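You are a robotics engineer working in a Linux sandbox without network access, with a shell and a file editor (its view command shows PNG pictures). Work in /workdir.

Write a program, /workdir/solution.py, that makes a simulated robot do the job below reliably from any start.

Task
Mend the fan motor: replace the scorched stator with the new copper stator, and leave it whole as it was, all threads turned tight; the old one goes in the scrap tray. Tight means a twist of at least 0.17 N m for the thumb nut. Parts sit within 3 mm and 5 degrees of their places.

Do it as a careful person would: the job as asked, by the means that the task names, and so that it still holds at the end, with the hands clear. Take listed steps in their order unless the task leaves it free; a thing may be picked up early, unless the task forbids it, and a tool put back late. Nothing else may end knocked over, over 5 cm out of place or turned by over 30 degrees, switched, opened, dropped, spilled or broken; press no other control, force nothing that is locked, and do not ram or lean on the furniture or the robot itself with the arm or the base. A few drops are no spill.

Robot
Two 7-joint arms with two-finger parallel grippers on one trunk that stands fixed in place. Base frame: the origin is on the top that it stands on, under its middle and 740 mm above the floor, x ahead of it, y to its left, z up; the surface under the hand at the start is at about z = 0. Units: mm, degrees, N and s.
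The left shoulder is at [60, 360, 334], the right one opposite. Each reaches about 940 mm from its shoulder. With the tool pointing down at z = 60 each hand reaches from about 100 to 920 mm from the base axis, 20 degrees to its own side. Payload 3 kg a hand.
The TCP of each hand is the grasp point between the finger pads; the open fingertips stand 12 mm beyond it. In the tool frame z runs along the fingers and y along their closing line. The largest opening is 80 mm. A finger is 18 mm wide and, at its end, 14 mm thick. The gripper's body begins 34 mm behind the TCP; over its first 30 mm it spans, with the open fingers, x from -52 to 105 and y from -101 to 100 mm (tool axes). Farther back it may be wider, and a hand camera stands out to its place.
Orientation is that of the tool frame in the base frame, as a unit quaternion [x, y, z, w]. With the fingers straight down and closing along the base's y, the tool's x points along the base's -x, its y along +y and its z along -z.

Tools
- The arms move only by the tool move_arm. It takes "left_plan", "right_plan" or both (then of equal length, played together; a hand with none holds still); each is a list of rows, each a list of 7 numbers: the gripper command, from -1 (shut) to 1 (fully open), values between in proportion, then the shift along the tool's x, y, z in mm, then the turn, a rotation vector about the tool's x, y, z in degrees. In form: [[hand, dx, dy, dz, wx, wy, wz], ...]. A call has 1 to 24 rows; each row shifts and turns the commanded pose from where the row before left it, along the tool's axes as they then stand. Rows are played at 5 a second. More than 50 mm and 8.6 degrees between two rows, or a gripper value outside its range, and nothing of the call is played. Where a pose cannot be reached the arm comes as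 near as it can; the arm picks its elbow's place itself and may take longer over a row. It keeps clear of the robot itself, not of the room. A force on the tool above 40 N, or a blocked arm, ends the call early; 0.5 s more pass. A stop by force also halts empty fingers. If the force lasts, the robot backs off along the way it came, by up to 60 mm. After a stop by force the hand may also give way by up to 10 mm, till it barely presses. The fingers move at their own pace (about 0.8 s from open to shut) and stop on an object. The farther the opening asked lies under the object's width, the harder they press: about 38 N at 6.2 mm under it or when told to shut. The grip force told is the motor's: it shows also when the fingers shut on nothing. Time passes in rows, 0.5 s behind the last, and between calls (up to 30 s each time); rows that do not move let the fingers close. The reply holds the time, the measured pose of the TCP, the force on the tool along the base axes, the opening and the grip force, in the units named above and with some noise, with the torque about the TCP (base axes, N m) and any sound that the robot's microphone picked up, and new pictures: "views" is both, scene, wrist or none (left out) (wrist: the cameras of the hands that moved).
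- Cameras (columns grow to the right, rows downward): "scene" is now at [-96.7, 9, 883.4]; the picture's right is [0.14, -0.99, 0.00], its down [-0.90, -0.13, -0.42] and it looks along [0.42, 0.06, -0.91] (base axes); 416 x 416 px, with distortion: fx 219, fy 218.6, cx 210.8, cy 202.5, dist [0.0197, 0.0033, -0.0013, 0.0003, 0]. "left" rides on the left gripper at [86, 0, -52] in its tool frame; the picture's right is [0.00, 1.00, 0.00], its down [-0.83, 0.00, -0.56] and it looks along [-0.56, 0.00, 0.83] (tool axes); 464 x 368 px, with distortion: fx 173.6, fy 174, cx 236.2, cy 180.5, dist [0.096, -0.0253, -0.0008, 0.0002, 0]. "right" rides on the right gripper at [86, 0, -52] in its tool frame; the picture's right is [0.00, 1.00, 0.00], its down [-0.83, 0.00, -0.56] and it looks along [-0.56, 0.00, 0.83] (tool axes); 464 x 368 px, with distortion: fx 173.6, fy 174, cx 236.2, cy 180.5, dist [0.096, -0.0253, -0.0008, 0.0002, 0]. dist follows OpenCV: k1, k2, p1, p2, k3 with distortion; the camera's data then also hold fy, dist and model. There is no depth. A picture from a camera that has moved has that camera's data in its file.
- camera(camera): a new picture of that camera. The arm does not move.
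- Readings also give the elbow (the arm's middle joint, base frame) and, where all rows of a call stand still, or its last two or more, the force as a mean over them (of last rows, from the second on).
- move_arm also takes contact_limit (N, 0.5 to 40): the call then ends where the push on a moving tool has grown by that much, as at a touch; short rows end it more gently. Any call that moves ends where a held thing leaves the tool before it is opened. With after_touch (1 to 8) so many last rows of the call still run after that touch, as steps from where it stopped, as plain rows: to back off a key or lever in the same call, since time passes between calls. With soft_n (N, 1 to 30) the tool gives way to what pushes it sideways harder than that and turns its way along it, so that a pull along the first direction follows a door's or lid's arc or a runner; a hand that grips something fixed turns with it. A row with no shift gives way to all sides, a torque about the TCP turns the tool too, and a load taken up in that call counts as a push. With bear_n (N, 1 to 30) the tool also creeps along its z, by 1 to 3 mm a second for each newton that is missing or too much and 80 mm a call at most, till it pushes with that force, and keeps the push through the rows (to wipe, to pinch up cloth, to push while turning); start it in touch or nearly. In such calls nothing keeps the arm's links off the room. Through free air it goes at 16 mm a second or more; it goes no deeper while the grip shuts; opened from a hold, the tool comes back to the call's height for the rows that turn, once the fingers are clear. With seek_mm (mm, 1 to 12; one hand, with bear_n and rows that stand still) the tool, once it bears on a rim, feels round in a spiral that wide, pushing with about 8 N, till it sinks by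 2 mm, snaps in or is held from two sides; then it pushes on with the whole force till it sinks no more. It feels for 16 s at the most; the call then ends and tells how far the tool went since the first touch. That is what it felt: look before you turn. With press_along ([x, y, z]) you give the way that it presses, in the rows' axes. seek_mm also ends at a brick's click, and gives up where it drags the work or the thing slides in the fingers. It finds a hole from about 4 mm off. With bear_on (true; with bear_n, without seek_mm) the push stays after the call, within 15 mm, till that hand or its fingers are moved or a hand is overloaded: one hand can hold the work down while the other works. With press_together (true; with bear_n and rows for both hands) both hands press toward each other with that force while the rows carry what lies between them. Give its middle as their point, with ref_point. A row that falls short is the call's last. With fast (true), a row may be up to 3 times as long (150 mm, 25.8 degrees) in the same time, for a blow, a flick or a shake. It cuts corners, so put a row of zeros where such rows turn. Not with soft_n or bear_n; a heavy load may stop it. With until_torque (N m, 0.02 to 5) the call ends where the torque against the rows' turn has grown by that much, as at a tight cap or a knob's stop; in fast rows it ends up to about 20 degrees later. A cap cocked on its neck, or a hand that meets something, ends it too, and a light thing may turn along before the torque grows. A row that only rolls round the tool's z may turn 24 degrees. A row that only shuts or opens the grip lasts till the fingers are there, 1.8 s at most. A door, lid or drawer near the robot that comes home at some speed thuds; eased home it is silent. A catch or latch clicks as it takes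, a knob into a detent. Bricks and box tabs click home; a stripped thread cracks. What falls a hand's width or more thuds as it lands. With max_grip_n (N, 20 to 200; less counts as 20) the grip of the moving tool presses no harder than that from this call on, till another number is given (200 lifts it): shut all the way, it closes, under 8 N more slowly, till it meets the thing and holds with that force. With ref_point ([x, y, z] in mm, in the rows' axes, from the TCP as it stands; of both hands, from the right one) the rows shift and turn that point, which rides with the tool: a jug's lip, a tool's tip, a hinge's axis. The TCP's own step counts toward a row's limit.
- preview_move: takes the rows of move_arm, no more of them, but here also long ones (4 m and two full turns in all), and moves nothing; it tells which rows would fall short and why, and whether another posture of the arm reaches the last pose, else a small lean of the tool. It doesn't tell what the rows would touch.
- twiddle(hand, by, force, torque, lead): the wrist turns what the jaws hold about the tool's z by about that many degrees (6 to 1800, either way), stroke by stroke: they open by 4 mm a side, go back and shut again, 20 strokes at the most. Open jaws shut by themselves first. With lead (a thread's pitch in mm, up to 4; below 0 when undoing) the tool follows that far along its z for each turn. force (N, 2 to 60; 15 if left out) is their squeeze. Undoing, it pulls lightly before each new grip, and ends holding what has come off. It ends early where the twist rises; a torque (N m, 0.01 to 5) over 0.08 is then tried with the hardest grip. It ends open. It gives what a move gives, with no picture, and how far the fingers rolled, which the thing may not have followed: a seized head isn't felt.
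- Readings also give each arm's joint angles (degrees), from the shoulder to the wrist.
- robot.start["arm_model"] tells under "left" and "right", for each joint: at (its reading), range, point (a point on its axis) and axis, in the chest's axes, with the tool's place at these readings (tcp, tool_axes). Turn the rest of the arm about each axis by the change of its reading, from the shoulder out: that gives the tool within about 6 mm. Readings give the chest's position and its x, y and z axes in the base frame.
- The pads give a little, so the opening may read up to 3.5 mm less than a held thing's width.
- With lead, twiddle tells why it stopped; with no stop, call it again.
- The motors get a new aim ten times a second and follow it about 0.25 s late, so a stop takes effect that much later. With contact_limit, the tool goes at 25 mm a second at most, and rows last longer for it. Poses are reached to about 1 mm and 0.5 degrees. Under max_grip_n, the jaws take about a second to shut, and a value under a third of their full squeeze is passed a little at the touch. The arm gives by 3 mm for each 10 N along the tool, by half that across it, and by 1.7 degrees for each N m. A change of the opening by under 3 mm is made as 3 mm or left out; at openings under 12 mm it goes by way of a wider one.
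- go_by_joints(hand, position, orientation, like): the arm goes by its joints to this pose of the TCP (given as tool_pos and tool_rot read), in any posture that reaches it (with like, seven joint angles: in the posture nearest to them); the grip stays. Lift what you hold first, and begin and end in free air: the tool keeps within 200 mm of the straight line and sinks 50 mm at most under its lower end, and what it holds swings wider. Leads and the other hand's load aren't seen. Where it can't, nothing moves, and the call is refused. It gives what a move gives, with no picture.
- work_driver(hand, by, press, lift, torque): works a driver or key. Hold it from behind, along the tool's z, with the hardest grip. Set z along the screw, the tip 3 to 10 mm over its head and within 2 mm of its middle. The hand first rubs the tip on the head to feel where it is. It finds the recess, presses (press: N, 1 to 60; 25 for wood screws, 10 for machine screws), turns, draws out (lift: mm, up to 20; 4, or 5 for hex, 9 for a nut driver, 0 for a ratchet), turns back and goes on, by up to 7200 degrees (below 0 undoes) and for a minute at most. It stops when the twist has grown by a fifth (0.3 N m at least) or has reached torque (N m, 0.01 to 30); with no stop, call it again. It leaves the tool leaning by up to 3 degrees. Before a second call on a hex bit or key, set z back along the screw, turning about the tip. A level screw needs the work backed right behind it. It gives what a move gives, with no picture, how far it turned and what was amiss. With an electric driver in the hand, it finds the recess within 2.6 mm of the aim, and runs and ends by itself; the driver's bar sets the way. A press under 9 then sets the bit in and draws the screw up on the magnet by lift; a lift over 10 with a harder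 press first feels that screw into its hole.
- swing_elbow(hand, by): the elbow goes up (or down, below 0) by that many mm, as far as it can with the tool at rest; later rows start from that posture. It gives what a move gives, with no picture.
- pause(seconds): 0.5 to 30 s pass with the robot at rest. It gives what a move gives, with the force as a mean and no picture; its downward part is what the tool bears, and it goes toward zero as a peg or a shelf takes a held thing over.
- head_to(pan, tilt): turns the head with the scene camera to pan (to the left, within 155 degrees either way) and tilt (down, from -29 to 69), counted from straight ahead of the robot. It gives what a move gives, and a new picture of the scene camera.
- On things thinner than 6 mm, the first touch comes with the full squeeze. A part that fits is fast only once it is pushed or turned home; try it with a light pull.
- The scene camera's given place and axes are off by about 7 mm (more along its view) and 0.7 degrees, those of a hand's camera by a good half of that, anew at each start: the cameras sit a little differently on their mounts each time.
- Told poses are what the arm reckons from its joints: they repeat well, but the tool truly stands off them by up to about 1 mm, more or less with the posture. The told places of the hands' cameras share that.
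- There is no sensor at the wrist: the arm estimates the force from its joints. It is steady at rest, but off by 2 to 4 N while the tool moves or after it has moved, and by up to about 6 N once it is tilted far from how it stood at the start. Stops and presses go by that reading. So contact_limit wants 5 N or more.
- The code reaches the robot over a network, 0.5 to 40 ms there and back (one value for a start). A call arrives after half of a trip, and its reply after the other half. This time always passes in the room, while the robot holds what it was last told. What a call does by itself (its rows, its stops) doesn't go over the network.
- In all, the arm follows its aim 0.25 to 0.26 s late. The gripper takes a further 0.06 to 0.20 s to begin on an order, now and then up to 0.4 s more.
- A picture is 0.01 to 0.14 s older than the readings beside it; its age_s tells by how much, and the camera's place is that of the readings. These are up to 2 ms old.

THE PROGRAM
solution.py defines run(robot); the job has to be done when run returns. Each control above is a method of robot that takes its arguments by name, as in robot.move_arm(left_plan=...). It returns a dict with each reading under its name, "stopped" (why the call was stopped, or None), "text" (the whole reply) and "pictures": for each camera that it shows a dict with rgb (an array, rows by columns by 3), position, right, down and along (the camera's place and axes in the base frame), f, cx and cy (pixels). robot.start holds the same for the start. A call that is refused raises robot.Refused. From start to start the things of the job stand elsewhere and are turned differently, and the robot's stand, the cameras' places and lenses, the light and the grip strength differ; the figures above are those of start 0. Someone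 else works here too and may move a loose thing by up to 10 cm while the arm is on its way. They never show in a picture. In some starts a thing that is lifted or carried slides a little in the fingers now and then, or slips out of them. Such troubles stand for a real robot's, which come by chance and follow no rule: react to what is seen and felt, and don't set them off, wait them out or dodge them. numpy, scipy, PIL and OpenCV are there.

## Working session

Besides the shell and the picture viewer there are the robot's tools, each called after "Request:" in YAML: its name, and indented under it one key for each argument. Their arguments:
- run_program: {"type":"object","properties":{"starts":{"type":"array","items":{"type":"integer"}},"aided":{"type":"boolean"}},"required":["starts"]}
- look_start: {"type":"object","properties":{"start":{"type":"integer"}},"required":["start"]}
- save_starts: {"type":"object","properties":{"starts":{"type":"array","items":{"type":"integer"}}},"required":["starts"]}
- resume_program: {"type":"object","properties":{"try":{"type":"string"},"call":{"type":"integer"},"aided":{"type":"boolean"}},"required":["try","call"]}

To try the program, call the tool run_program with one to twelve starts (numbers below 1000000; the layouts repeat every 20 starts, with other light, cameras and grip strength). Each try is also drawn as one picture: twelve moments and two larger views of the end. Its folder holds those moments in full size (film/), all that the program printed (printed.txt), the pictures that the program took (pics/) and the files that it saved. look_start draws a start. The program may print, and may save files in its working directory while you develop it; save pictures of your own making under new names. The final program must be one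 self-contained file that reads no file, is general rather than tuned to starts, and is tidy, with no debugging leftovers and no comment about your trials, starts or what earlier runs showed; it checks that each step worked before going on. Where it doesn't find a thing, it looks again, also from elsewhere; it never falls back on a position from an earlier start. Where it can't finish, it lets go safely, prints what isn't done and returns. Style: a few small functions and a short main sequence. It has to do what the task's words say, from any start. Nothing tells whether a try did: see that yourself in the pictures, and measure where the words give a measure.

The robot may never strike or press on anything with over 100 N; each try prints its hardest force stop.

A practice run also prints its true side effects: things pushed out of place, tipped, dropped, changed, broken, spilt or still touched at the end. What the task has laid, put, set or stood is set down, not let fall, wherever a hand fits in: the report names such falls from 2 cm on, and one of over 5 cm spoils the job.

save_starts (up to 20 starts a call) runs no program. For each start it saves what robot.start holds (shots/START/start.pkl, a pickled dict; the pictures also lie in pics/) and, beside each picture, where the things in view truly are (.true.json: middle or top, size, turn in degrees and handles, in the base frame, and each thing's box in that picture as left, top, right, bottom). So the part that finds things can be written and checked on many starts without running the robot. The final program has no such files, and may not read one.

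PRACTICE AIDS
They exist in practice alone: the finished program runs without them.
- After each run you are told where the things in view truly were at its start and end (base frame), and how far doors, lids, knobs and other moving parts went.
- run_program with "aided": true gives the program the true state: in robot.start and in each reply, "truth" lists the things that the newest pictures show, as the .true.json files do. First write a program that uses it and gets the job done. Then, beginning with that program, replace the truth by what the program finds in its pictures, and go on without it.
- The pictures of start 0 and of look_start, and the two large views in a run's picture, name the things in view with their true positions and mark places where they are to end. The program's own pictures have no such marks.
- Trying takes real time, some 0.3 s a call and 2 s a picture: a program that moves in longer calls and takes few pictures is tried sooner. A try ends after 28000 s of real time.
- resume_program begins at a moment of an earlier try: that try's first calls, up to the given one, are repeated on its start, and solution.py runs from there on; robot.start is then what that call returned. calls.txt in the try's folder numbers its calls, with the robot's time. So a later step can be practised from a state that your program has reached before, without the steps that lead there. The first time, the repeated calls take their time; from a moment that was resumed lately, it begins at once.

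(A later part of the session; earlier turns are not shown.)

Request:
run_program:
  starts: [0,2,3,5]
  aided: true

```text
start 0: the program ran to its end; ended at 365 s after 217 calls; force stops 0; side effects: none; picture: runs/021_start0/film.png
truly, at the start (base frame, mm): motor base middle [255.0, 141.0, 52.0], turned -132.0 degrees; copper stator middle [314.0, -30.0, 20.0], turned 19.0 degrees; bearing bracket middle [255.0, 141.0, 82.0], turned -132.0 degrees; thumb nut middle [287.0, 176.0, 101.0], turned -132.0 degrees; thumb nut middle [223.0, 105.0, 101.0], turned -132.0 degrees; scorched stator middle [255.0, 141.0, 47.0], turned -132.0 degrees; scrap top [290.0, -170.0, 4.0], turned -90.0 degrees; fan motor leaflet middle [558.0, 180.0, 133.0], turned -100.0 degrees; rotor block middle [360.0, 270.0, 10.0], turned -90.0 degrees; scrap tray middle [290.0, -170.0, 11.0], turned -90.0 degrees
truly, at the end (base frame, mm): motor base middle [255.0, 143.0, 52.0], turned -131.0 degrees; copper stator middle [314.0, -30.0, 20.0], turned 19.0 degrees; rotor middle [255.0, 143.0, 71.0], turned -129.0 degrees; thrust collar middle [255.0, 143.0, 82.0], turned -129.0 degrees; bearing bracket middle [428.0, -148.0, 25.0], turned -135.0 degrees; thumb nut middle [256.0, 324.0, 7.0], turned 126.0 degrees; thumb nut middle [93.0, 156.0, 7.0], turned 96.0 degrees; scorched stator middle [255.0, 143.0, 47.0], turned -131.0 degrees; scrap top [290.0, -170.0, 4.0], turned -90.0 degrees
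Trying again: the rotor slipped out of the fingers.
Trying again: the right hand fell short of [ 59. 138. 141. 212.   0.   0.].
Trying again: the right hand fell short of [ 59. 138. 141. 212.   0.   0.].
Trying again: the right hand fell short of [ 59. 138. 141. 212.   0.   0.].
Trying again: the right hand fell short of [ 59. 138. 141. 212.   0.   0.].
Giving up: the right hand fell short of [ 59. 138. 141. 212.   0.   0.]. Not done: stand the rotor in its block; scrap the scorched stator; fit the new stator; fit the rotor; fit the bracket; tighten a thumb nut; tighten a thumb nut.

start 2: the program ran to its end; ended at 822 s after 476 calls; force stops 3, the hardest at 40 N; side effects: mo stator is still touched; picture: runs/021_start2/film.png
truly, at the start (base frame, mm): motor base middle [329.0, 26.0, 52.0], turned -60.0 degrees; copper stator middle [203.0, -127.0, 20.0], turned 124.0 degrees; bearing bracket middle [329.0, 26.0, 82.0], turned -60.0 degrees; thumb nut middle [305.0, 67.0, 101.0], turned -60.0 degrees; thumb nut middle [353.0, -16.0, 101.0], turned -60.0 degrees; scorched stator middle [329.0, 26.0, 47.0], turned -60.0 degrees; scrap top [240.0, -270.0, 4.0], turned -90.0 degrees; fan motor leaflet middle [526.0, -65.0, 133.0], turned -87.0 degrees; rotor block middle [310.0, 170.0, 10.0], turned -90.0 degrees; primary coil middle [290.0, -505.0, 14.0], turned -90.0 degrees; iron yoke middle [380.0, -640.0, 12.0], turned -90.0 degrees
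truly, at the end (base frame, mm): motor base middle [335.0, 19.0, 52.0], turned -63.0 degrees; copper stator middle [369.0, -517.0, 534.0], turned -163.0 degrees; rotor middle [310.0, 169.0, 55.0], turned -60.0 degrees; thrust collar middle [310.0, 168.0, 66.0], turned -60.0 degrees; bearing bracket middle [436.0, 249.0, 25.0], turned -30.0 degrees; thumb nut middle [175.0, 110.0, 7.0], turned -84.0 degrees; thumb nut middle [218.0, 173.0, 7.0], turned -113.0 degrees; scorched stator middle [241.0, -270.0, 24.0], turned -15.0 degrees; scrap top [240.0, -270.0, 4.0], turned -90.0 degrees
Trying again: the new stator does not go into its place.
Trying again: the new stator does not go into its place.
Trying again: the new stator does not go into its place.
Trying again: the new stator does not go into its place.
Trying again: the new stator does not go into its place.
Giving up: the new stator does not go into its place. Not done: fit the new stator; fit the rotor; fit the bracket; tighten a thumb nut; tighten a thumb nut.

start 3: the program crashed; ended at 0 s after 1 calls; force stops 0; side effects: none; picture: runs/021_start3/film.png
truly, at the start (base frame, mm): motor base middle [328.0, 31.0, 52.0], turned -117.0 degrees; copper stator middle [190.0, 109.0, 20.0], turned -106.0 degrees; bearing bracket middle [328.0, 31.0, 82.0], turned -117.0 degrees; thumb nut middle [350.0, 74.0, 101.0], turned -117.0 degrees; thumb nut middle [306.0, -11.0, 101.0], turned -117.0 degrees; scorched stator middle [328.0, 31.0, 47.0], turned -117.0 degrees; scrap top [112.0, -154.0, 4.0], turned -42.0 degrees; fan motor leaflet middle [534.0, 99.0, 133.0], turned -91.0 degrees; rotor block middle [310.0, 220.0, 10.0], turned -90.0 degrees
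truly, at the end (base frame, mm): motor base middle [328.0, 31.0, 52.0], turned -117.0 degrees; copper stator middle [190.0, 109.0, 20.0], turned -106.0 degrees; bearing bracket middle [328.0, 31.0, 82.0], turned -117.0 degrees; thumb nut middle [350.0, 74.0, 101.0], turned -117.0 degrees; thumb nut middle [306.0, -11.0, 101.0], turned -117.0 degrees; scorched stator middle [328.0, 31.0, 47.0], turned -117.0 degrees; scrap top [112.0, -154.0, 4.0], turned -42.0 degrees; fan motor leaflet middle [534.0, 99.0, 133.0], turned -91.0 degrees; rotor block middle [310.0, 220.0, 10.0], turned -90.0 degrees
Traceback (most recent call last):
  File "solution.py", line 1063, in run
    try: _run(_Spy(robot))
         ~~~~^^^^^^^^^^^^^
  File "solution.py", line 1000, in run
    persist(step, bench, *arguments)
    ~~~~~~~^^^^^^^^^^^^^^^^^^^^^^^^^
  File "solution.py", line 1043, in g
    r = f(*a, **k)
  File "solution.py", line 875, in persist
    return step(*arguments)
  File "solution.py", line 1043, in g
    r = f(*a, **k)
  File "solution.py", line 639, in survey
    park(hand)
    ~~~~^^^^^^
  File "solution.py", line 615, in park
    hand.go(np.r_[hand.aim[:2], max(hand.aim[2], 380.0), hand.aim[3:]])
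    ~~~~~~~^^^^^^^^^^^^^^^^^^^^^^^^^^^^^^^^^^^^^^^^^^^^^^^^^^^^^^^^^^^^
  File "solution.py", line 464, in go
    stopped = self.play(rows[first:first + 24], path[min(first + 24, len(rows))], **options)["stopped"]
              ~~~~~~~~~^^^^^^^^^^^^^^^^^^^^^^^^^^^^^^^^^^^^^^^^^^^^^^^^^^^^^^^^^^^^^^^^^^^^^
  File "solution.py", line 442, in play
    reply = self.read(self.robot.move_arm(**{self.side + "_plan": plan}, **options))
                      ~~~~~~~~~~~~~~~~~~~^^^^^^^^^^^^^^^^^^^^^^^^^^^^^^^^^^^^^^^^^^
  File "solution.py", line 1028, in call
    rep = getattr(s._r, name)(**kw); _S['t'] = rep.get('time_s', _S['t'])
Refused: 1.0025 is not a number from -1 to 1

start 5: the program ran to its end; ended at 370 s after 237 calls; force stops 3, the hardest at 40 N; side effects: none; picture: runs/021_start5/film.png
truly, at the start (base frame, mm): motor base middle [150.0, 51.0, 52.0], turned -80.0 degrees; copper stator middle [298.0, -19.0, 20.0], turned 18.0 degrees; bearing bracket middle [150.0, 51.0, 82.0], turned -80.0 degrees; thumb nut middle [141.0, 98.0, 101.0], turned -80.0 degrees; thumb nut middle [158.0, 3.0, 101.0], turned -80.0 degrees; scorched stator middle [150.0, 51.0, 47.0], turned -80.0 degrees; scrap top [290.0, -170.0, 4.0], turned -90.0 degrees; fan motor leaflet middle [579.0, 51.0, 133.0], turned -91.0 degrees; rotor block middle [360.0, 270.0, 10.0], turned -90.0 degrees; scrap tray middle [290.0, -170.0, 11.0], turned -90.0 degrees
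truly, at the end (base frame, mm): motor base middle [150.0, 48.0, 52.0], turned -80.0 degrees; copper stator middle [298.0, -19.0, 20.0], turned 18.0 degrees; rotor middle [360.0, 270.0, 55.0], turned -75.0 degrees; thrust collar middle [359.0, 270.0, 66.0], turned -75.0 degrees; bearing bracket middle [397.0, 143.0, 25.0], turned -90.0 degrees; thumb nut middle [294.0, 93.0, 7.0], turned 82.0 degrees; thumb nut middle [272.0, 156.0, 7.0], turned -63.0 degrees; scorched stator middle [150.0, 48.0, 47.0], turned -80.0 degrees; scrap top [290.0, -170.0, 4.0], turned -90.0 degrees
Trying again: the right hand was stopped: stopped in row 3 (right hand): the force on the tool passed its limit at 40 N (the readings are from after the stop); the commanded pose is now the measured one.
Trying again: the right hand was stopped: stopped in row 2 (right hand): the force on the tool passed its limit at 40 N (the readings are from after the stop); the commanded pose is now the measured one.
Trying again: the right hand has no room at [147.  57.].
Trying again: the right hand has no room at [147.  57.].
Trying again: the right hand has no room at [147.  57.].
Trying again: the right hand has no room at [147.  57.].
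Trying again: the right hand has no room at [147.  57.].
Giving up: the right hand has no room at [147.  57.]. Not done: scrap the scorched stator; fit the new stator; fit the rotor; fit the bracket; tighten a thumb nut; tighten a thumb nut.
```

```bash
cd /workdir && grep -v '   \. ' runs/021_start0/log.txt | cut -c1-200 | tail -50
```

```text
   0.0 #0 STEP survey [] cpu 0
   8.2 #5 survey right [('leaflet', [512.0, 175.0, -9.0]), ('scrap tray', [268.0, -175.0, 0.0]), ('motor', [233.0, 133.0, 48.0]), ('rotor block', [336.0, 262.0, 0.0]), ('new stator', [292.0, -25.0, -2
   8.2 #5 STEP unscrew ['thumb nut'] cpu 2
  19.3 #9 spot motor True [0.09 0.63] [259.9 139.6  -6.7  47.9] err [ 4.2 -1.5 -6.7] yaw -0.1 tilt 0
  24.9 #12 spot motor True [0.69 0.69] [257.8 143.9  -6.5  48. ] err [ 2.7  2.4 -6.5] yaw -0.0 tilt 0
  30.0 #15 spot motor True [0.74 0.74] [253.8 144.4  -5.8  48. ] err [-1.1  3.4 -5.8] yaw -0.0 tilt 0
  35.4 #18 spot motor True [0.63] [251.5 142.   -8.6  47.7] err [-3.6  0.6 -8.6] yaw -0.3 tilt 0
  39.5 #21 spot motor True [0.75 0.75] [252.4 137.5  -7.2  48.1] err [-2.8 -3.4 -7.2] yaw 0.1 tilt 0
  39.5 #21 mount right [ 0.73  0.84 -8.29  0.01  0.03 -0.32] err [ 0.1 -0.4  0. ] yaw 0.2 tilt 0
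  39.5 #21 range [ -2. 233.]
  52.3 #26 spot motor True [0.62] [256.  141.4  -0.2  48.3] err [ 1.   0.4 -0.2] yaw 0.3 tilt 0
  56.3 #29 spot motor True [0.61] [256.  141.1  -0.   48.4] err [ 1.   0.1 -0. ] yaw 0.4 tilt 0
 144.1 #76 inhand thumb nut fit 0.83 seen [  1.2  -0.6 -15.   -0.    1.   -0.1] kept [  0.   0. -14.   0.   0.   0.] err [-0.2 -0.6 -1. ] yaw 0.0 tilt 0
 145.1 #77 STEP stow ['thumb nut'] cpu 11
 150.9 #80 inhand thumb nut fit 0.88 seen [  1.5   0.  -14.3  -0.   -0.7  -0.1] kept [  0.   0. -14.   0.   0.   0.] err [ 0.6  0.8 -0.3] yaw 0.0 tilt 0
 155.2 #83 lower True [ 0.6 -0.2  0.4 -0.  -0.2  0.1]
 158.1 #86 spot thumb nut True [0.86] [ 93.1 155.7  -0.1 136.8] err [ 0.1 -0.3 -0.1] yaw 0.0 tilt 0
 158.1 #86 STEP unscrew ['thumb nut'] cpu 11
 158.1 #86 range [ -5. 230.]
 165.6 #90 spot motor True [0.61] [255.5 141.7   0.4  49.9] err [ 0.5 -0.3  0.4] yaw 0.9 tilt 0
 169.5 #93 spot motor True [0.56] [255.8 141.8   0.8  49.8] err [ 0.8 -0.2  0.8] yaw 0.8 tilt 0
 251.5 #140 inhand thumb nut fit 0.80 seen [  1.7  -0.5 -16.6  -0.   -0.5  -0. ] kept [  0.   0. -14.   0.   0.   0.] err [ 0.3 -0.7  1.5] yaw 0.0 tilt 1
 252.5 #141 STEP stow ['thumb nut'] cpu 12
 257.1 #144 inhand thumb nut fit 0.89 seen [  2.1  -0.1 -16.5   0.   -1.    0. ] kept [  0.   0. -14.   0.   0.   0.] err [0.2 0.1 2.1] yaw 0.0 tilt 1
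 261.5 #147 lower True [-0.2  0.2  2.3  0.2 -0.1 -0.2]
 264.5 #150 spot thumb nut True [0.89] [255.6 324.4  -0.   55.1] err [-0.4  0.4 -0. ] yaw 0.0 tilt 0
 264.5 #150 STEP stow ['bracket'] cpu 12
 271.5 #154 spot motor True [0.6] [255.6 142.7   0.5  49.7] err [ 0.6 -0.3  0.5] yaw 0.7 tilt 0
 275.4 #157 spot motor True [0.54] [255.8 142.5   1.2  49.9] err [ 0.8 -0.5  1.2] yaw 0.9 tilt 0
 278.7 #160 inhand bracket fit 0.44 seen [ -0.7   0.5 -35.9   0.3   0.2  -0. ] kept [  0.1   0.  -36.2   0.    0.    0. ] err [ 0.6 -0.4  0.8] yaw -0.3 tilt 0
 285.6 #164 inhand bracket fit 0.65 seen [ -0.7   1.  -36.    0.4   0.3   0.1] kept [  0.1   0.  -36.2   0.    0.    0. ] err [ 0.8 -0.1  1. ] yaw 0.2 tilt 0
 289.8 #167 lower True [ 0.3  0.3  1.4 -0.1 -0.2  0.2]
 292.8 #170 spot bracket True [0.72] [ 427.8 -147.9    1.8   45.4] err [-0.2  0.1  1.1] yaw 0.4 tilt 0
 292.8 #170 STEP fit ['rotor', 'rotor block', 2.0, 0] cpu 12
 298.6 #174 spot motor True [0.64] [255.5 142.5   0.   49.7] err [ 0.5 -0.5  0. ] yaw 0.7 tilt 0
 302.5 #177 spot motor True [0.68] [255.7 143.1   0.7  49.8] err [0.7 0.  0.7] yaw 0.8 tilt 0
 305.2 #180 inhand rotor fit 0.41 seen [ -0.2   0.4 -83.4  -0.1  -2.1   0.1] kept [ -0.1   0.  -85.9  -0.1   0.    0. ] err [0.9 0.9 0.7] yaw 0.0 tilt 0
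 306.9 #181 PRINT Trying again: the rotor slipped out of the fingers.
 310.6 #185 spot rotor True [0.14 0.34] [260.4 149.1   0.2  13.9] err [  5.4   6.2 -17.8] yaw 0.0 tilt 0
 313.3 #188 spot rotor False [0.08 0.08] [260.4 149.1   0.2  13.9] err [  5.4   6.2 -17.8] yaw 0.0 tilt 0
 319.5 #192 pick_out rotor False [0.18] [260.4 149.1   0.2  13.9   0.   -0.1] err [  5.4   6.2 -17.8] yaw 0.0 tilt 0
 324.6 #195 pick_out rotor False [] [260.4 149.1   0.2  13.9   0.   -0.1] err [  5.4   6.2 -17.8] yaw 0.0 tilt 0
 332.6 #199 pick_out rotor False [] [260.4 149.1   0.2  13.9   0.   -0.1] err [  5.4   6.2 -17.8] yaw 0.0 tilt 0
 341.2 #203 pick_out rotor True [0.37 0.48 0.03] [ 59.2 138.1   0.    1.9  -0.    0. ] err [-195.8   -4.9  -18. ] yaw 0.0 tilt 0
 349.6 #206 PRINT Trying again: the right hand fell short of [ 59. 138. 141. 212.   0.   0.].
 351.4 #208 PRINT Trying again: the right hand fell short of [ 59. 138. 141. 212.   0.   0.].
 353.3 #210 PRINT Trying again: the right hand fell short of [ 59. 138. 141. 212.   0.   0.].
 356.0 #212 PRINT Trying again: the right hand fell short of [ 59. 138. 141. 212.   0.   0.].
 357.9 #214 PRINT Giving up: the right hand fell short of [ 59. 138. 141. 212.   0.   0.]. Not done: stand the rotor in its block; scrap the scorched stator; fit the new stator; fit the rotor; fit the
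 364.8 #217 END cpu 14
```

```bash
cd /workdir && grep -v '   \. ' runs/021_start2/log.txt | cut -c1-200 | head -100
```

```text
   0.0 #0 STEP survey [] cpu 0
   8.0 #5 survey right [('leaflet', [510.0, -74.0, 3.0]), ('scrap tray', [241.0, -277.0, -0.0]), ('motor', [330.0, 19.0, -62.0]), ('rotor block', [312.0, 163.0, 1.0]), ('new stator', [204.0, -134.0, 3
   8.0 #5 STEP unscrew ['thumb nut'] cpu 3
  18.6 #9 spot motor True [0.51 0.71] [328.1  27.4   4.3 -60.3] err [-1.2  1.7  4.3] yaw -0.3 tilt 0
  24.1 #12 spot motor True [0.7] [325.8  26.7   3.8 -60.1] err [-3.5  0.5  3.8] yaw -0.1 tilt 0
  28.3 #15 spot motor True [0.78] [325.9  23.9   4.6 -60.1] err [-3.2 -2.1  4.6] yaw -0.1 tilt 0
  32.6 #18 spot motor True [0.76] [327.3  23.8   4.  -60.2] err [-1.4 -2.5  4. ] yaw -0.2 tilt 0
  36.9 #21 spot motor True [0.67] [329.1  24.2   4.5 -60.3] err [ 0.6 -1.8  4.5] yaw -0.3 tilt 0
  36.9 #21 mount right [-2.54 -0.87  4.27  0.25  0.09  0.15] err [-1.3 -0.7  0. ] yaw -0.3 tilt 0
  36.9 #21 range [-12. 223.]
  49.1 #26 spot motor True [0.72] [328.2  25.2  -0.5 -60.4] err [-0.8 -0.8 -0.5] yaw -0.4 tilt 0
  53.2 #29 spot motor True [0.69] [328.8  25.   -0.5 -60.3] err [-0.2 -1.  -0.5] yaw -0.3 tilt 0
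 138.0 #76 inhand thumb nut fit 0.77 seen [ -0.8  -0.5 -14.8   0.   -0.6   0.2] kept [ -0.   0. -14.   0.   0.   0.] err [-2.8 -2.1 -0.4] yaw 0.0 tilt 1
 139.0 #77 STEP stow ['thumb nut'] cpu 8
 142.7 #80 inhand thumb nut fit 0.90 seen [  0.2  -0.4 -15.4   0.   -1.2   0.2] kept [ -0.   0. -14.   0.   0.   0.] err [-2.4 -1.2  0.1] yaw 0.0 tilt 0
 147.0 #83 lower True [ 0.1  0.8 -0.1 -0.3  0.2  0.4]
 150.0 #86 spot thumb nut True [0.89] [ 174.   109.9    0.  -122.2] err [-1.  -0.1  0. ] yaw 0.0 tilt 0
 150.0 #86 STEP unscrew ['thumb nut'] cpu 8
 150.0 #86 range [-23. 212.]
 160.9 #91 spot motor True [0.66] [328.7  27.2  -0.  -59.6] err [-1.3  0.2 -0. ] yaw 0.4 tilt 0
 164.9 #94 spot motor True [0.6] [329.   27.2  -0.1 -59.4] err [-1.   0.2 -0.1] yaw 0.6 tilt 0
 247.5 #141 inhand thumb nut fit 0.76 seen [  4.2  -0.3 -14.5  -0.    0.9   0.3] kept [  0.   0. -14.   0.   0.   0.] err [1.2 1.7 0.7] yaw 0.0 tilt 1
 248.5 #142 STEP stow ['thumb nut'] cpu 9
 253.1 #145 inhand thumb nut fit 0.88 seen [  5.1   0.1 -15.5  -0.   -1.   -0. ] kept [  0.   0. -14.   0.   0.   0.] err [1.3 0.1 0.5] yaw 0.0 tilt 0
 257.9 #148 lower True [-0.7  0.8 -0.5  0.  -0.1  0. ]
 260.9 #151 spot thumb nut True [0.61] [ 220.2  172.6    0.1 -142.3] err [ 2.2 -0.4  0.1] yaw 0.0 tilt 0
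 260.9 #151 STEP stow ['bracket'] cpu 9
 266.8 #155 spot motor True [0.66] [328.6  25.8   0.4 -60.8] err [-1.4  0.8  0.4] yaw -0.8 tilt 0
 270.8 #158 spot motor True [0.57] [329.   26.8   0.5 -60.3] err [-1.   1.8  0.5] yaw -0.3 tilt 0
 274.2 #161 inhand bracket fit 0.55 seen [  -0.4    0.8  -36.1 -179.9   -0.2    0.1] kept [  -0.2    0.   -35.9 -180.     0.     0. ] err [-1.1  0.8  0.1] yaw 0.3 tilt 0
 280.8 #165 inhand bracket fit 0.70 seen [   0.1    0.6  -36.  -179.9   -0.3    0.2] kept [  -0.2    0.   -35.9 -180.     0.     0. ] err [-1.3  1.   0.9] yaw -0.0 tilt 1
 285.6 #168 lower True [-0.3  0.2  0.8 -0.   0.1  0.2]
 288.7 #171 spot bracket True [0.82] [434.1 248.8   0.4 -30.4] err [-1.9 -0.2 -0.3] yaw -0.4 tilt 0
 288.7 #171 STEP fit ['rotor', 'rotor block', 2.0, 0] cpu 10
 294.4 #175 spot motor True [0.66] [328.6  25.4   0.4 -60.4] err [-1.4  0.4  0.4] yaw -0.4 tilt 0
 298.4 #178 spot motor True [0.68] [328.2  25.8   0.5 -60.4] err [-1.8  0.8  0.5] yaw -0.4 tilt 0
 301.2 #181 inhand rotor fit 0.56 seen [  2.    0.8 -85.3 150.1   1.6  -1. ] kept [  0.3   0.  -85.7 150.1   0.    0. ] err [-1.6  0.8  0.5] yaw 0.0 tilt 0
 307.3 #185 spot rotor block True [0.93 0.93] [308.6 169.9   0.    0.1] err [-1.4 -0.1  0. ] yaw 0.1 tilt 0
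 310.5 #188 spot rotor block True [0.94] [308.6 170.    0.3   0.1] err [-1.4  0.   0.3] yaw 0.1 tilt 0
 311.3 #189 inhand rotor fit 0.64 seen [  0.8   0.6 -87.  150.1  -0.6   0.3] kept [  0.3   0.  -85.7 150.1   0.    0. ] err [-1.4  0.9  0.8] yaw 0.0 tilt 0
 317.5 #192 lower True [-0.4 -0.3 -0.9  0.2  0.2  0.1]
 320.7 #195 spot rotor block True [0.67] [308.3 169.1  -0.1   0.2] err [-1.7 -0.9 -0.1] yaw 0.2 tilt 0
 320.7 #195 STEP scrap ['scorched stator'] cpu 11
 336.8 #201 spot motor True [0.74 0.74] [324.8  31.5  -2.2 -61. ] err [-4.9  6.  -2.2] yaw -1.0 tilt 0
 342.2 #204 spot motor True [0.67 0.67] [321.1  24.2  -1.8 -60.4] err [-8.6 -0.2 -1.8] yaw -0.4 tilt 0
 347.2 #207 spot motor True [0.74 0.74] [325.2  19.8   0.3 -60.6] err [-4.3 -5.   0.3] yaw -0.6 tilt 0
 352.9 #210 spot motor True [0.72 0.72] [331.5  18.5  -1.3 -60.8] err [ 1.8 -6.  -1.3] yaw -0.8 tilt 0
 357.8 #213 spot motor True [0.64 0.64] [336.1  26.1  -1.8 -60.6] err [ 5.6  0.8 -1.8] yaw -0.6 tilt 0
 357.8 #213 mount left [ 0.98 -2.88 -3.54  0.56  0.5  -0.09] err [-1.5  0.4 -0. ] yaw -0.3 tilt 0
 370.4 #218 spot motor True [0.72] [328.4  26.    0.2 -60.4] err [-1.6  1.   0.2] yaw -0.4 tilt 0
 374.4 #221 spot motor True [0.69] [328.2  26.3   0.4 -60.6] err [-1.8  1.3  0.4] yaw -0.6 tilt 0
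 377.7 #224 inhand scorched stator fit 0.39 seen [  10.7    0.8  -28.3 -180.    -1.    -0.2] kept [  10.4    0.   -26.9 -180.     0.     0. ] err [-0.6  1.4  0.4] yaw 0.5 tilt 0
 384.4 #228 spot scrap tray True [0.82 0.79] [ 239.  -270.3    0.     0.1] err [-1.  -0.3  0. ] yaw 0.1 tilt 0
 393.7 #231 spot scrap tray True [0.78] [ 238.9 -269.3    1.5    0.1] err [-1.1  0.7  1.5] yaw 0.1 tilt 0
 394.5 #232 inhand scorched stator fit 0.90 seen [  11.5    0.5  -28.7 -179.7    0.    -0.3] kept [  10.4    0.   -26.9 -180.     0.     0. ] err [-1.3  0.7  1. ] yaw 0.4 tilt 0
 401.1 #235 lower True [ 0.3 -0.1 -0.8  0.  -0.1 -0.1]
 404.1 #238 spot scrap tray True [0.85] [ 238.9 -270.2   -0.3   -0.1] err [-1.1 -0.2 -0.3] yaw -0.1 tilt 0
 404.1 #238 STEP fit ['new stator', 'motor', 27.0, 180] cpu 26
 411.0 #242 spot new stator True [0.75 0.75] [ 201.8 -127.1   -1.    33.5] err [-1.2 -0.1 -1. ] yaw -0.5 tilt 0
 414.0 #245 spot new stator True [0.7] [ 201.8 -127.2   -0.7   33.4] err [-1.2 -0.2 -0.7] yaw -0.6 tilt 0
 417.8 #248 spot new stator True [0.77] [ 201.8 -127.9   -0.6   33. ] err [-1.2 -0.9 -0.6] yaw -1.0 tilt 0
 421.0 #251 inhand new stator fit 0.73 seen [ 12.2  -1.  -26.9  90.1   0.2  -1.5] kept [ 10.    0.  -26.5  90.    0.    0. ] err [-0.1  0.2 -0.6] yaw -1.0 tilt 0
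 425.9 #255 inhand new stator fit 0.75 seen [ 12.3  -0.3 -27.4  90.3   0.5  -0.4] kept [ 10.    0.  -26.5  90.    0.    0. ] err [-0.7  0.7 -0.9] yaw -0.9 tilt 1
 430.6 #258 lower True [ 0.2 -0.9 -0.4  0.  -0.3 -0. ]
 433.7 #261 spot new stator True [0.82] [199.5  -4.4  -0.8 -29.4] err [-1.5  0.6 -0.8] yaw 0.6 tilt 0
 451.2 #268 spot new stator True [0.85] [199.5  -5.   -0.3 -29.5] err [-1.5  0.  -0.3] yaw 0.5 tilt 0
 455.2 #271 spot new stator True [0.62] [199.3  -5.2  -0.1 -29.5] err [-1.7 -0.2 -0.1] yaw 0.5 tilt 0
 458.4 #274 inhand new stator fit 0.70 seen [ 13.2   0.2 -27.6  89.7   0.1  -0.9] kept [  9.9   0.  -26.4  90.    0.    0. ] err [-0.6 -1.1 -0.1] yaw -0.2 tilt 0
 469.0 #279 spot motor True [0.71] [328.9  25.5   0.4 -60.2] err [-1.1  0.5  0.4] yaw -0.2 tilt 0
 469.8 #280 inhand new stator fit 0.67 seen [ 10.8   0.1 -27.3  90.8  -0.1  -1.1] kept [  9.9   0.  -26.4  90.    0.    0. ] err [ 0.8  0.4 -0.4] yaw -0.0 tilt 0
 481.6 #286 lower False [-0.1 -1.3 40.7  0.1 -0.4  0.2]
 485.9 #290 spot motor True [0.7] [329.2  25.8   0.5 -60.1] err [-0.8  0.8  0.5] yaw -0.1 tilt 0
 486.7 #291 inhand new stator fit 0.66 seen [ 10.5   0.5 -27.   91.3  -0.4  -0.8] kept [  7.5  -0.2 -26.1  91.1  -0.2  -0.2] err [-1.1 -0.4 -0.3] yaw 0.9 tilt 0
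 498.9 #297 lower False [-0.5 -1.6 40.6  0.3 -0.1  0. ]
 503.2 #301 spot motor True [0.7] [329.2  25.8   0.4 -60.1] err [-0.8  0.8  0.4] yaw -0.1 tilt 0
 504.0 #302 inhand new stator fit 0.60 seen [  8.8   0.6 -27.1  90.5  -0.4   0.2] kept [  7.5  -0.2 -26.1  91.1  -0.2  -0.2] err [-1.2 -0.3  0.2] yaw 0.8 tilt 0
 516.4 #308 lower False [ 0.2 -1.5 41.   1.1 -0.2  0.1]
 518.0 #309 PRINT Trying again: the new stator does not go into its place.
 520.6 #312 spot motor True [0.71] [329.4  25.5   0.4 -60.4] err [-1.6  0.5  0.4] yaw 0.6 tilt 0
 521.5 #313 inhand new stator fit 0.63 seen [  9.7   0.4 -27.   90.9  -0.6  -0.3] kept [  7.5  -0.2 -26.1  91.1  -0.2  -0.2] err [-1.9 -0.3 -0.3] yaw 1.8 tilt 0
 533.7 #319 lower False [ 0.7 -1.  40.6  1.  -0.2  0.2]
 538.0 #323 spot motor True [0.71] [329.5  25.5   0.4 -60.5] err [-1.5  0.5  0.4] yaw 0.5 tilt 0
 538.8 #324 inhand new stator fit 0.65 seen [  9.5   0.5 -27.1  90.8  -0.6  -0.2] kept [  7.5  -0.2 -26.1  91.1  -0.2  -0.2] err [-2.1 -0.9  0.1] yaw 0.8 tilt 0
 550.8 #330 lower False [ 0.8 -1.  40.9  1.6 -0.4  0.2]
 555.0 #334 spot motor True [0.71] [329.6  25.4   0.5 -60.5] err [-1.4  0.4  0.5] yaw 0.5 tilt 0
 555.9 #335 inhand new stator fit 0.64 seen [  9.9   0.3 -27.   91.   -0.6  -0.4] kept [  7.5  -0.2 -26.1  91.1  -0.2  -0.2] err [-1.4 -0.4  0.1] yaw 1.7 tilt 0
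 568.3 #341 lower False [-0.6 -1.6 40.8 -0.2 -0.1 -0.1]
 569.9 #342 PRINT Trying again: the new stator does not go into its place.
 572.6 #345 spot motor True [0.71] [329.7  25.3   0.4 -60.7] err [-1.3  0.4  0.4] yaw 0.3 tilt 0
 573.4 #346 inhand new stator fit 0.62 seen [  7.9   0.6 -26.5  90.3  -0.2   2.8] kept [  7.5  -0.2 -26.1  91.1  -0.2  -0.2] err [-1.4 -0.6  0.5] yaw 1.3 tilt 0
 587.2 #352 lower False [ 0.2 -1.5 41.6 -0.1 -0.5  0.5]
 591.5 #356 spot motor True [0.69] [330.9  24.6   0.5 -61.7] err [-1.1  0.6  0.5] yaw 0.3 tilt 0
 592.3 #357 inhand new stator fit 0.43 seen [  5.5  -0.3 -27.5  90.3  -0.2   3.6] kept [  4.6   0.3 -25.1  90.6  -0.3   3.7] err [-3.4 -1.3  0.6] yaw 1.3 tilt 4
 618.0 #363 lower False [ 1.9 -6.9 40.3  0.1 -0.1  0.5]
 622.2 #367 spot motor True [0.69 0.69] [334.3  19.9   0.2 -62.2] err [-0.7 -0.1  0.2] yaw -0.2 tilt 0
 625.9 #368 inhand new stator fit 0.39 seen [  3.5  -0.8 -27.6  91.   -0.4   5.2] kept [  2.2  -0.5 -26.1  90.5  -0.4   4.5] err [-4.9 -2.4 -0.3] yaw 0.5 tilt 5
 642.2 #374 lower False [ 1.7 -1.7 44.3  1.1 -0.2 -4.2]
 643.8 #375 PRINT Trying again: the new stator does not go into its place.
 646.4 #378 spot motor True [0.68] [333.8  20.    0.5 -62.7] err [-1.2  0.   0.5] yaw 0.3 tilt 0
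 647.3 #379 inhand new stator fit 0.49 seen [  1.8  -2.  -22.3  90.5  -0.3   6. ] kept [  0.3  -1.1 -26.1  91.3  -0.6   6. ] err [-6.2 -3.5 -0.7] yaw 0.9 tilt 6
```

```bash
cd /workdir && ls runs/021_start2/pics | head -100 | tr '\n' ' '; cat dev/mont.py; grep -n "#2[78][0-9] " runs/021_start2/log.txt | cut -c1-260
```

```text
000_left.json 000_left.png 000_right.json 000_right.png 000_scene.json 000_scene.png 006_scene.json 006_scene.png 011_right.json 011_right.png 015_right.json 015_right.png 018_right.json 018_right.png 022_right.json 022_right.png 026_right.json 026_right.png 032_right.json 032_right.png 036_right.json 036_right.png 095_right.json 095_right.png 100_right.json 100_right.png 107_right.json 107_right.png 113_right.json 113_right.png 116_right.json 116_right.png 170_right.json 170_right.png 175_right.json 175_right.png 181_right.json 181_right.png 186_right.json 186_right.png 189_right.json 189_right.png 192_right.json 192_right.png 196_right.json 196_right.png 203_right.json 203_right.png 207_right.json 207_right.png 211_right.json 211_right.png 214_right.json 214_right.png 218_right.json 218_right.png 221_right.json 221_right.png 222_right.json 222_right.png 229_right.json 229_right.png 236_left.json 236_left.png 239_left.json 239_left.png 242_left.json 242_left.png 245_left.json 245_left.png 249_left.json 249_left.png 254_left.json 254_left.png 258_left.json 258_left.png 261_left.json 261_left.png 265_left.json 265_left.png 268_left.json 268_left.png 270_left.json 270_left.png 276_left.json 276_left.png 280_left.json 280_left.png 283_left.json 283_left.png 287_left.json 287_left.png 290_left.json 290_left.png 294_left.json 294_left.png 300_left.json 300_left.png 308_right.json 308_right.png import sys, numpy as np, cv2
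# mont.py out scale cols rot180 [crop x0,y0,x1,y1] files
out, sc, cols, rot = sys.argv[1], float(sys.argv[2]), int(sys.argv[3]), int(sys.argv[4])
fs = sys.argv[5:]
crop = None
if ',' in fs[0]:
    crop = [int(v) for v in fs[0].split(',')]; fs = fs[1:]
ims = []
for f in fs:
    im = cv2.imread(f)
    if crop: im = im[crop[1]:crop[3], crop[0]:crop[2]]
    if rot: im = im[::-1, ::-1]
    im = cv2.resize(im, None, fx=sc, fy=sc, interpolation=cv2.INTER_CUBIC)
    cv2.putText(im, f.split('/')[-1][:-4], (3, 12), 0, 0.4, (0, 255, 255), 1)
    ims.append(im)
h = max(i.shape[0] for i in ims); w = max(i.shape[1] for i in ims)
ims = [np.pad(i, ((0, h - i.shape[0]), (0, w - i.shape[1]), (0, 0))) for i in ims]
while len(ims) % cols: ims.append(np.zeros_like(ims[0]))
cv2.imwrite(out, np.vstack([np.hstack(ims[i:i + cols]) for i in range(0, len(ims), cols)]))
335: 454.5 #270    . r move 9 {'contact_limit': 7.0} [203.6, 3.5, 25.8, -119.2, -0.2, 0.0] o 78.2 F [0.9, 0.9, 1.1] Tz 0.06 q [-24, 82, 72, 147, -100, 74, -118] 
336: 455.2 #271    . r move 1 {'views': 'wrist'} [203.7, 3.5, 26.0, -119.2, -0.2, 0.0] o 78.2 F [0.9, 0.8, 1.2] Tz 0.06 q [-25, 82, 72, 147, -100, 74, -118] 
337: 455.2 #271 spot new stator True [0.62] [199.3  -5.2  -0.1 -29.5] err [-1.7 -0.2 -0.1] yaw 0.5 tilt 0
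338: 456.0 #272    . r move 1  [204.4, 3.5, 26.5, -119.3, -0.2, 0.0] o 78.2 F [0.4, 1.4, 0.1] Tz 0.08 q [-25, 82, 72, 147, -100, 74, -118] 
339: 457.7 #273    . r move 1 {'max_grip_n': 200} [204.2, 3.5, 26.3, -119.2, -0.2, 0.0] o 56.0 F [-0.1, 1.5, 0.9] Tz 0.22 q [-25, 82, 72, 147, -100, 74, -118] 
340: 458.4 #274    . r move 1 {'views': 'wrist'} [204.2, 3.5, 26.3, -119.2, -0.2, 0.0] o 56.0 F [0.0, 1.7, 0.8] Tz 0.22 q [-25, 82, 72, 147, -100, 74, -118] 
341: 458.4 #274 inhand new stator fit 0.70 seen [ 13.2   0.2 -27.6  89.7   0.1  -0.9] kept [  9.9   0.  -26.4  90.    0.    0. ] err [-0.6 -1.1 -0.1] yaw -0.2 tilt 0
342: 459.4 #275    . r move 2  [204.7, 3.1, 37.0, -119.2, -0.1, -0.1] o 56.0 F [1.2, 2.0, -3.5] Tz -0.1 q [-25, 82, 74, 147, -99, 75, -118] 
343: 461.2 #276    . r move 6  [203.7, 2.5, 140.9, -119.2, -0.2, 0.0] o 56.0 F [-0.2, -0.1, -3.1] Tz 0.1 q [-30, 79, 91, 150, -83, 82, -120] 
344: 466.6 #277    . r move 24  [330.0, 33.3, 140.9, 59.5, -0.0, 0.3] o 56.0 F [1.4, 1.1, -1.8] Tz 0.04 q [-29, 72, 87, 135, -78, 75, 44] 
345: 468.1 #278    . r move 5  [350.2, 38.8, 127.9, 29.5, 0.2, 0.3] o 56.0 F [0.6, -0.4, -1.1] Tz 0.18 q [-28, 70, 84, 132, -78, 72, 72] 
346: 469.0 #279    . r move 1 {'views': 'wrist'} [350.2, 38.6, 128.0, 29.0, 0.2, 0.3] o 56.0 F [1.2, -0.4, -1.5] Tz 0.13 q [-28, 70, 84, 132, -78, 72, 72] 
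347: 469.0 #279 spot motor True [0.71] [328.9  25.5   0.4 -60.2] err [-1.1  0.5  0.4] yaw -0.2 tilt 0
348: 469.8 #280    . r move 1 {'views': 'wrist'} [350.2, 38.6, 128.0, 29.0, 0.2, 0.3] o 56.0 F [1.2, -0.4, -1.5] Tz 0.13 q [-28, 70, 84, 132, -78, 72, 72] 
349: 469.8 #280 inhand new stator fit 0.67 seen [ 10.8   0.1 -27.3  90.8  -0.1  -1.1] kept [  9.9   0.  -26.4  90.    0.    0. ] err [ 0.8  0.4 -0.4] yaw -0.0 tilt 0
350: 470.6 #281    . r move 1  [322.7, 22.0, 128.0, 28.5, -0.1, -0.3] o 56.0 F [1.6, 0.5, -2.4] Tz 0.22 q [-30, 70, 85, 137, -79, 72, 76] 
351: 474.8 #282    . r move 24 {'contact_limit': 7.0} [322.5, 21.9, 95.1, 28.5, -0.0, -0.4] o 56.0 F [0.9, 0.5, -1.1] Tz 0.15 q [-28, 70, 80, 137, -83, 69, 77] ["stopped in row 18 (right hand): the force on the tool changed by as much as was asked; the command
352: 475.9 #283    . r move 24 {'contact_limit': 7.0} [322.6, 21.6, 94.4, 28.5, 0.0, -0.1] o 56.0 F [0.1, 1.6, -0.9] Tz 0.09 q [-28, 70, 80, 137, -83, 69, 77] ["stopped in row 3 (right hand): the force on the tool changed by as much as was asked; the commanded
353: 479.4 #284    . r move 4 {'bear_n': 10, 'seek_mm': 4} [322.2, 20.9, 94.6, 28.8, -0.2, -0.1] o 56.0 F [0.1, 3.6, -1.7] Tz 0.02 q [-28, 69, 80, 137, -83, 69, 76] ['the right tool went since the first touch: [-0.6, -0.8, 0.3]', 'stopped in row 4 (right hand)
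354: 480.5 #285    . r move 24 {'contact_limit': 7.0} [322.2, 21.0, 94.2, 28.8, -0.2, -0.1] o 56.0 F [0.8, 3.3, -0.4] Tz 0.16 q [-28, 69, 80, 137, -83, 68, 76] ["stopped in row 3 (right hand): the force on the tool changed by as much as was asked; the commande
355: 481.6 #286    . r move 23 {'contact_limit': 7.0} [322.2, 21.0, 94.2, 28.8, -0.2, -0.1] o 56.0 F [0.8, 3.3, -0.7] Tz 0.17 q [-28, 69, 80, 137, -82, 68, 76] ["stopped in row 3 (right hand): the force on the tool changed by as much as was asked; the commande
356: 481.6 #286 lower False [-0.1 -1.3 40.7  0.1 -0.4  0.2]
357: 483.2 #287    . r move 5  [322.1, 20.8, 127.6, 28.8, -0.2, -0.1] o 56.0 F [1.9, 0.8, -1.8] Tz -0.06 q [-30, 67, 85, 138, -78, 70, 75] 
358: 484.0 #288    . r move 1  [322.0, 21.1, 127.6, 28.8, -0.2, -0.1] o 56.0 F [1.8, 0.9, -1.9] Tz -0.06 q [-30, 67, 85, 138, -78, 70, 75] 
359: 485.1 #289    . r move 3  [353.3, 39.4, 127.8, 28.8, 0.0, 0.0] o 56.0 F [0.5, 1.1, -1.7] Tz -0.01 q [-27, 68, 83, 131, -77, 71, 72] 
```

```bash
cd /workdir && python3 dev/mont.py pics/m.png 3 2 1 150,90,330,300 runs/021_start2/pics/{276,280,283,300}_left.png; ls runs/021_start2/pics | tail -80 | tr '\n' ' '
```

```text
300_left.json 300_left.png 308_right.json 308_right.png 311_right.json 311_right.png 314_right.json 314_right.png 320_right.json 320_right.png 321_right.json 321_right.png 331_right.json 331_right.png 332_right.json 332_right.png 343_right.json 343_right.png 344_right.json 344_right.png 355_right.json 355_right.png 356_right.json 356_right.png 366_right.json 366_right.png 367_right.json 367_right.png 378_right.json 378_right.png 379_right.json 379_right.png 389_right.json 389_right.png 390_right.json 390_right.png 401_right.json 401_right.png 402_right.json 402_right.png 413_right.json 413_right.png 414_right.json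 414_right.png 424_right.json 424_right.png 425_right.json 425_right.png 436_right.json 436_right.png 437_right.json 437_right.png 447_right.json 447_right.png 448_right.json 448_right.png 459_right.json 459_right.png 460_right.json 460_right.png 470_right.json 470_right.png 471_right.json 471_right.png 482_right.json 482_right.png 483_right.json 483_right.png 493_right.json 493_right.png 494_right.json 494_right.png 505_right.json 505_right.png 506_right.json 506_right.png 516_right.json 516_right.png 517_right.json 517_right.png 
```

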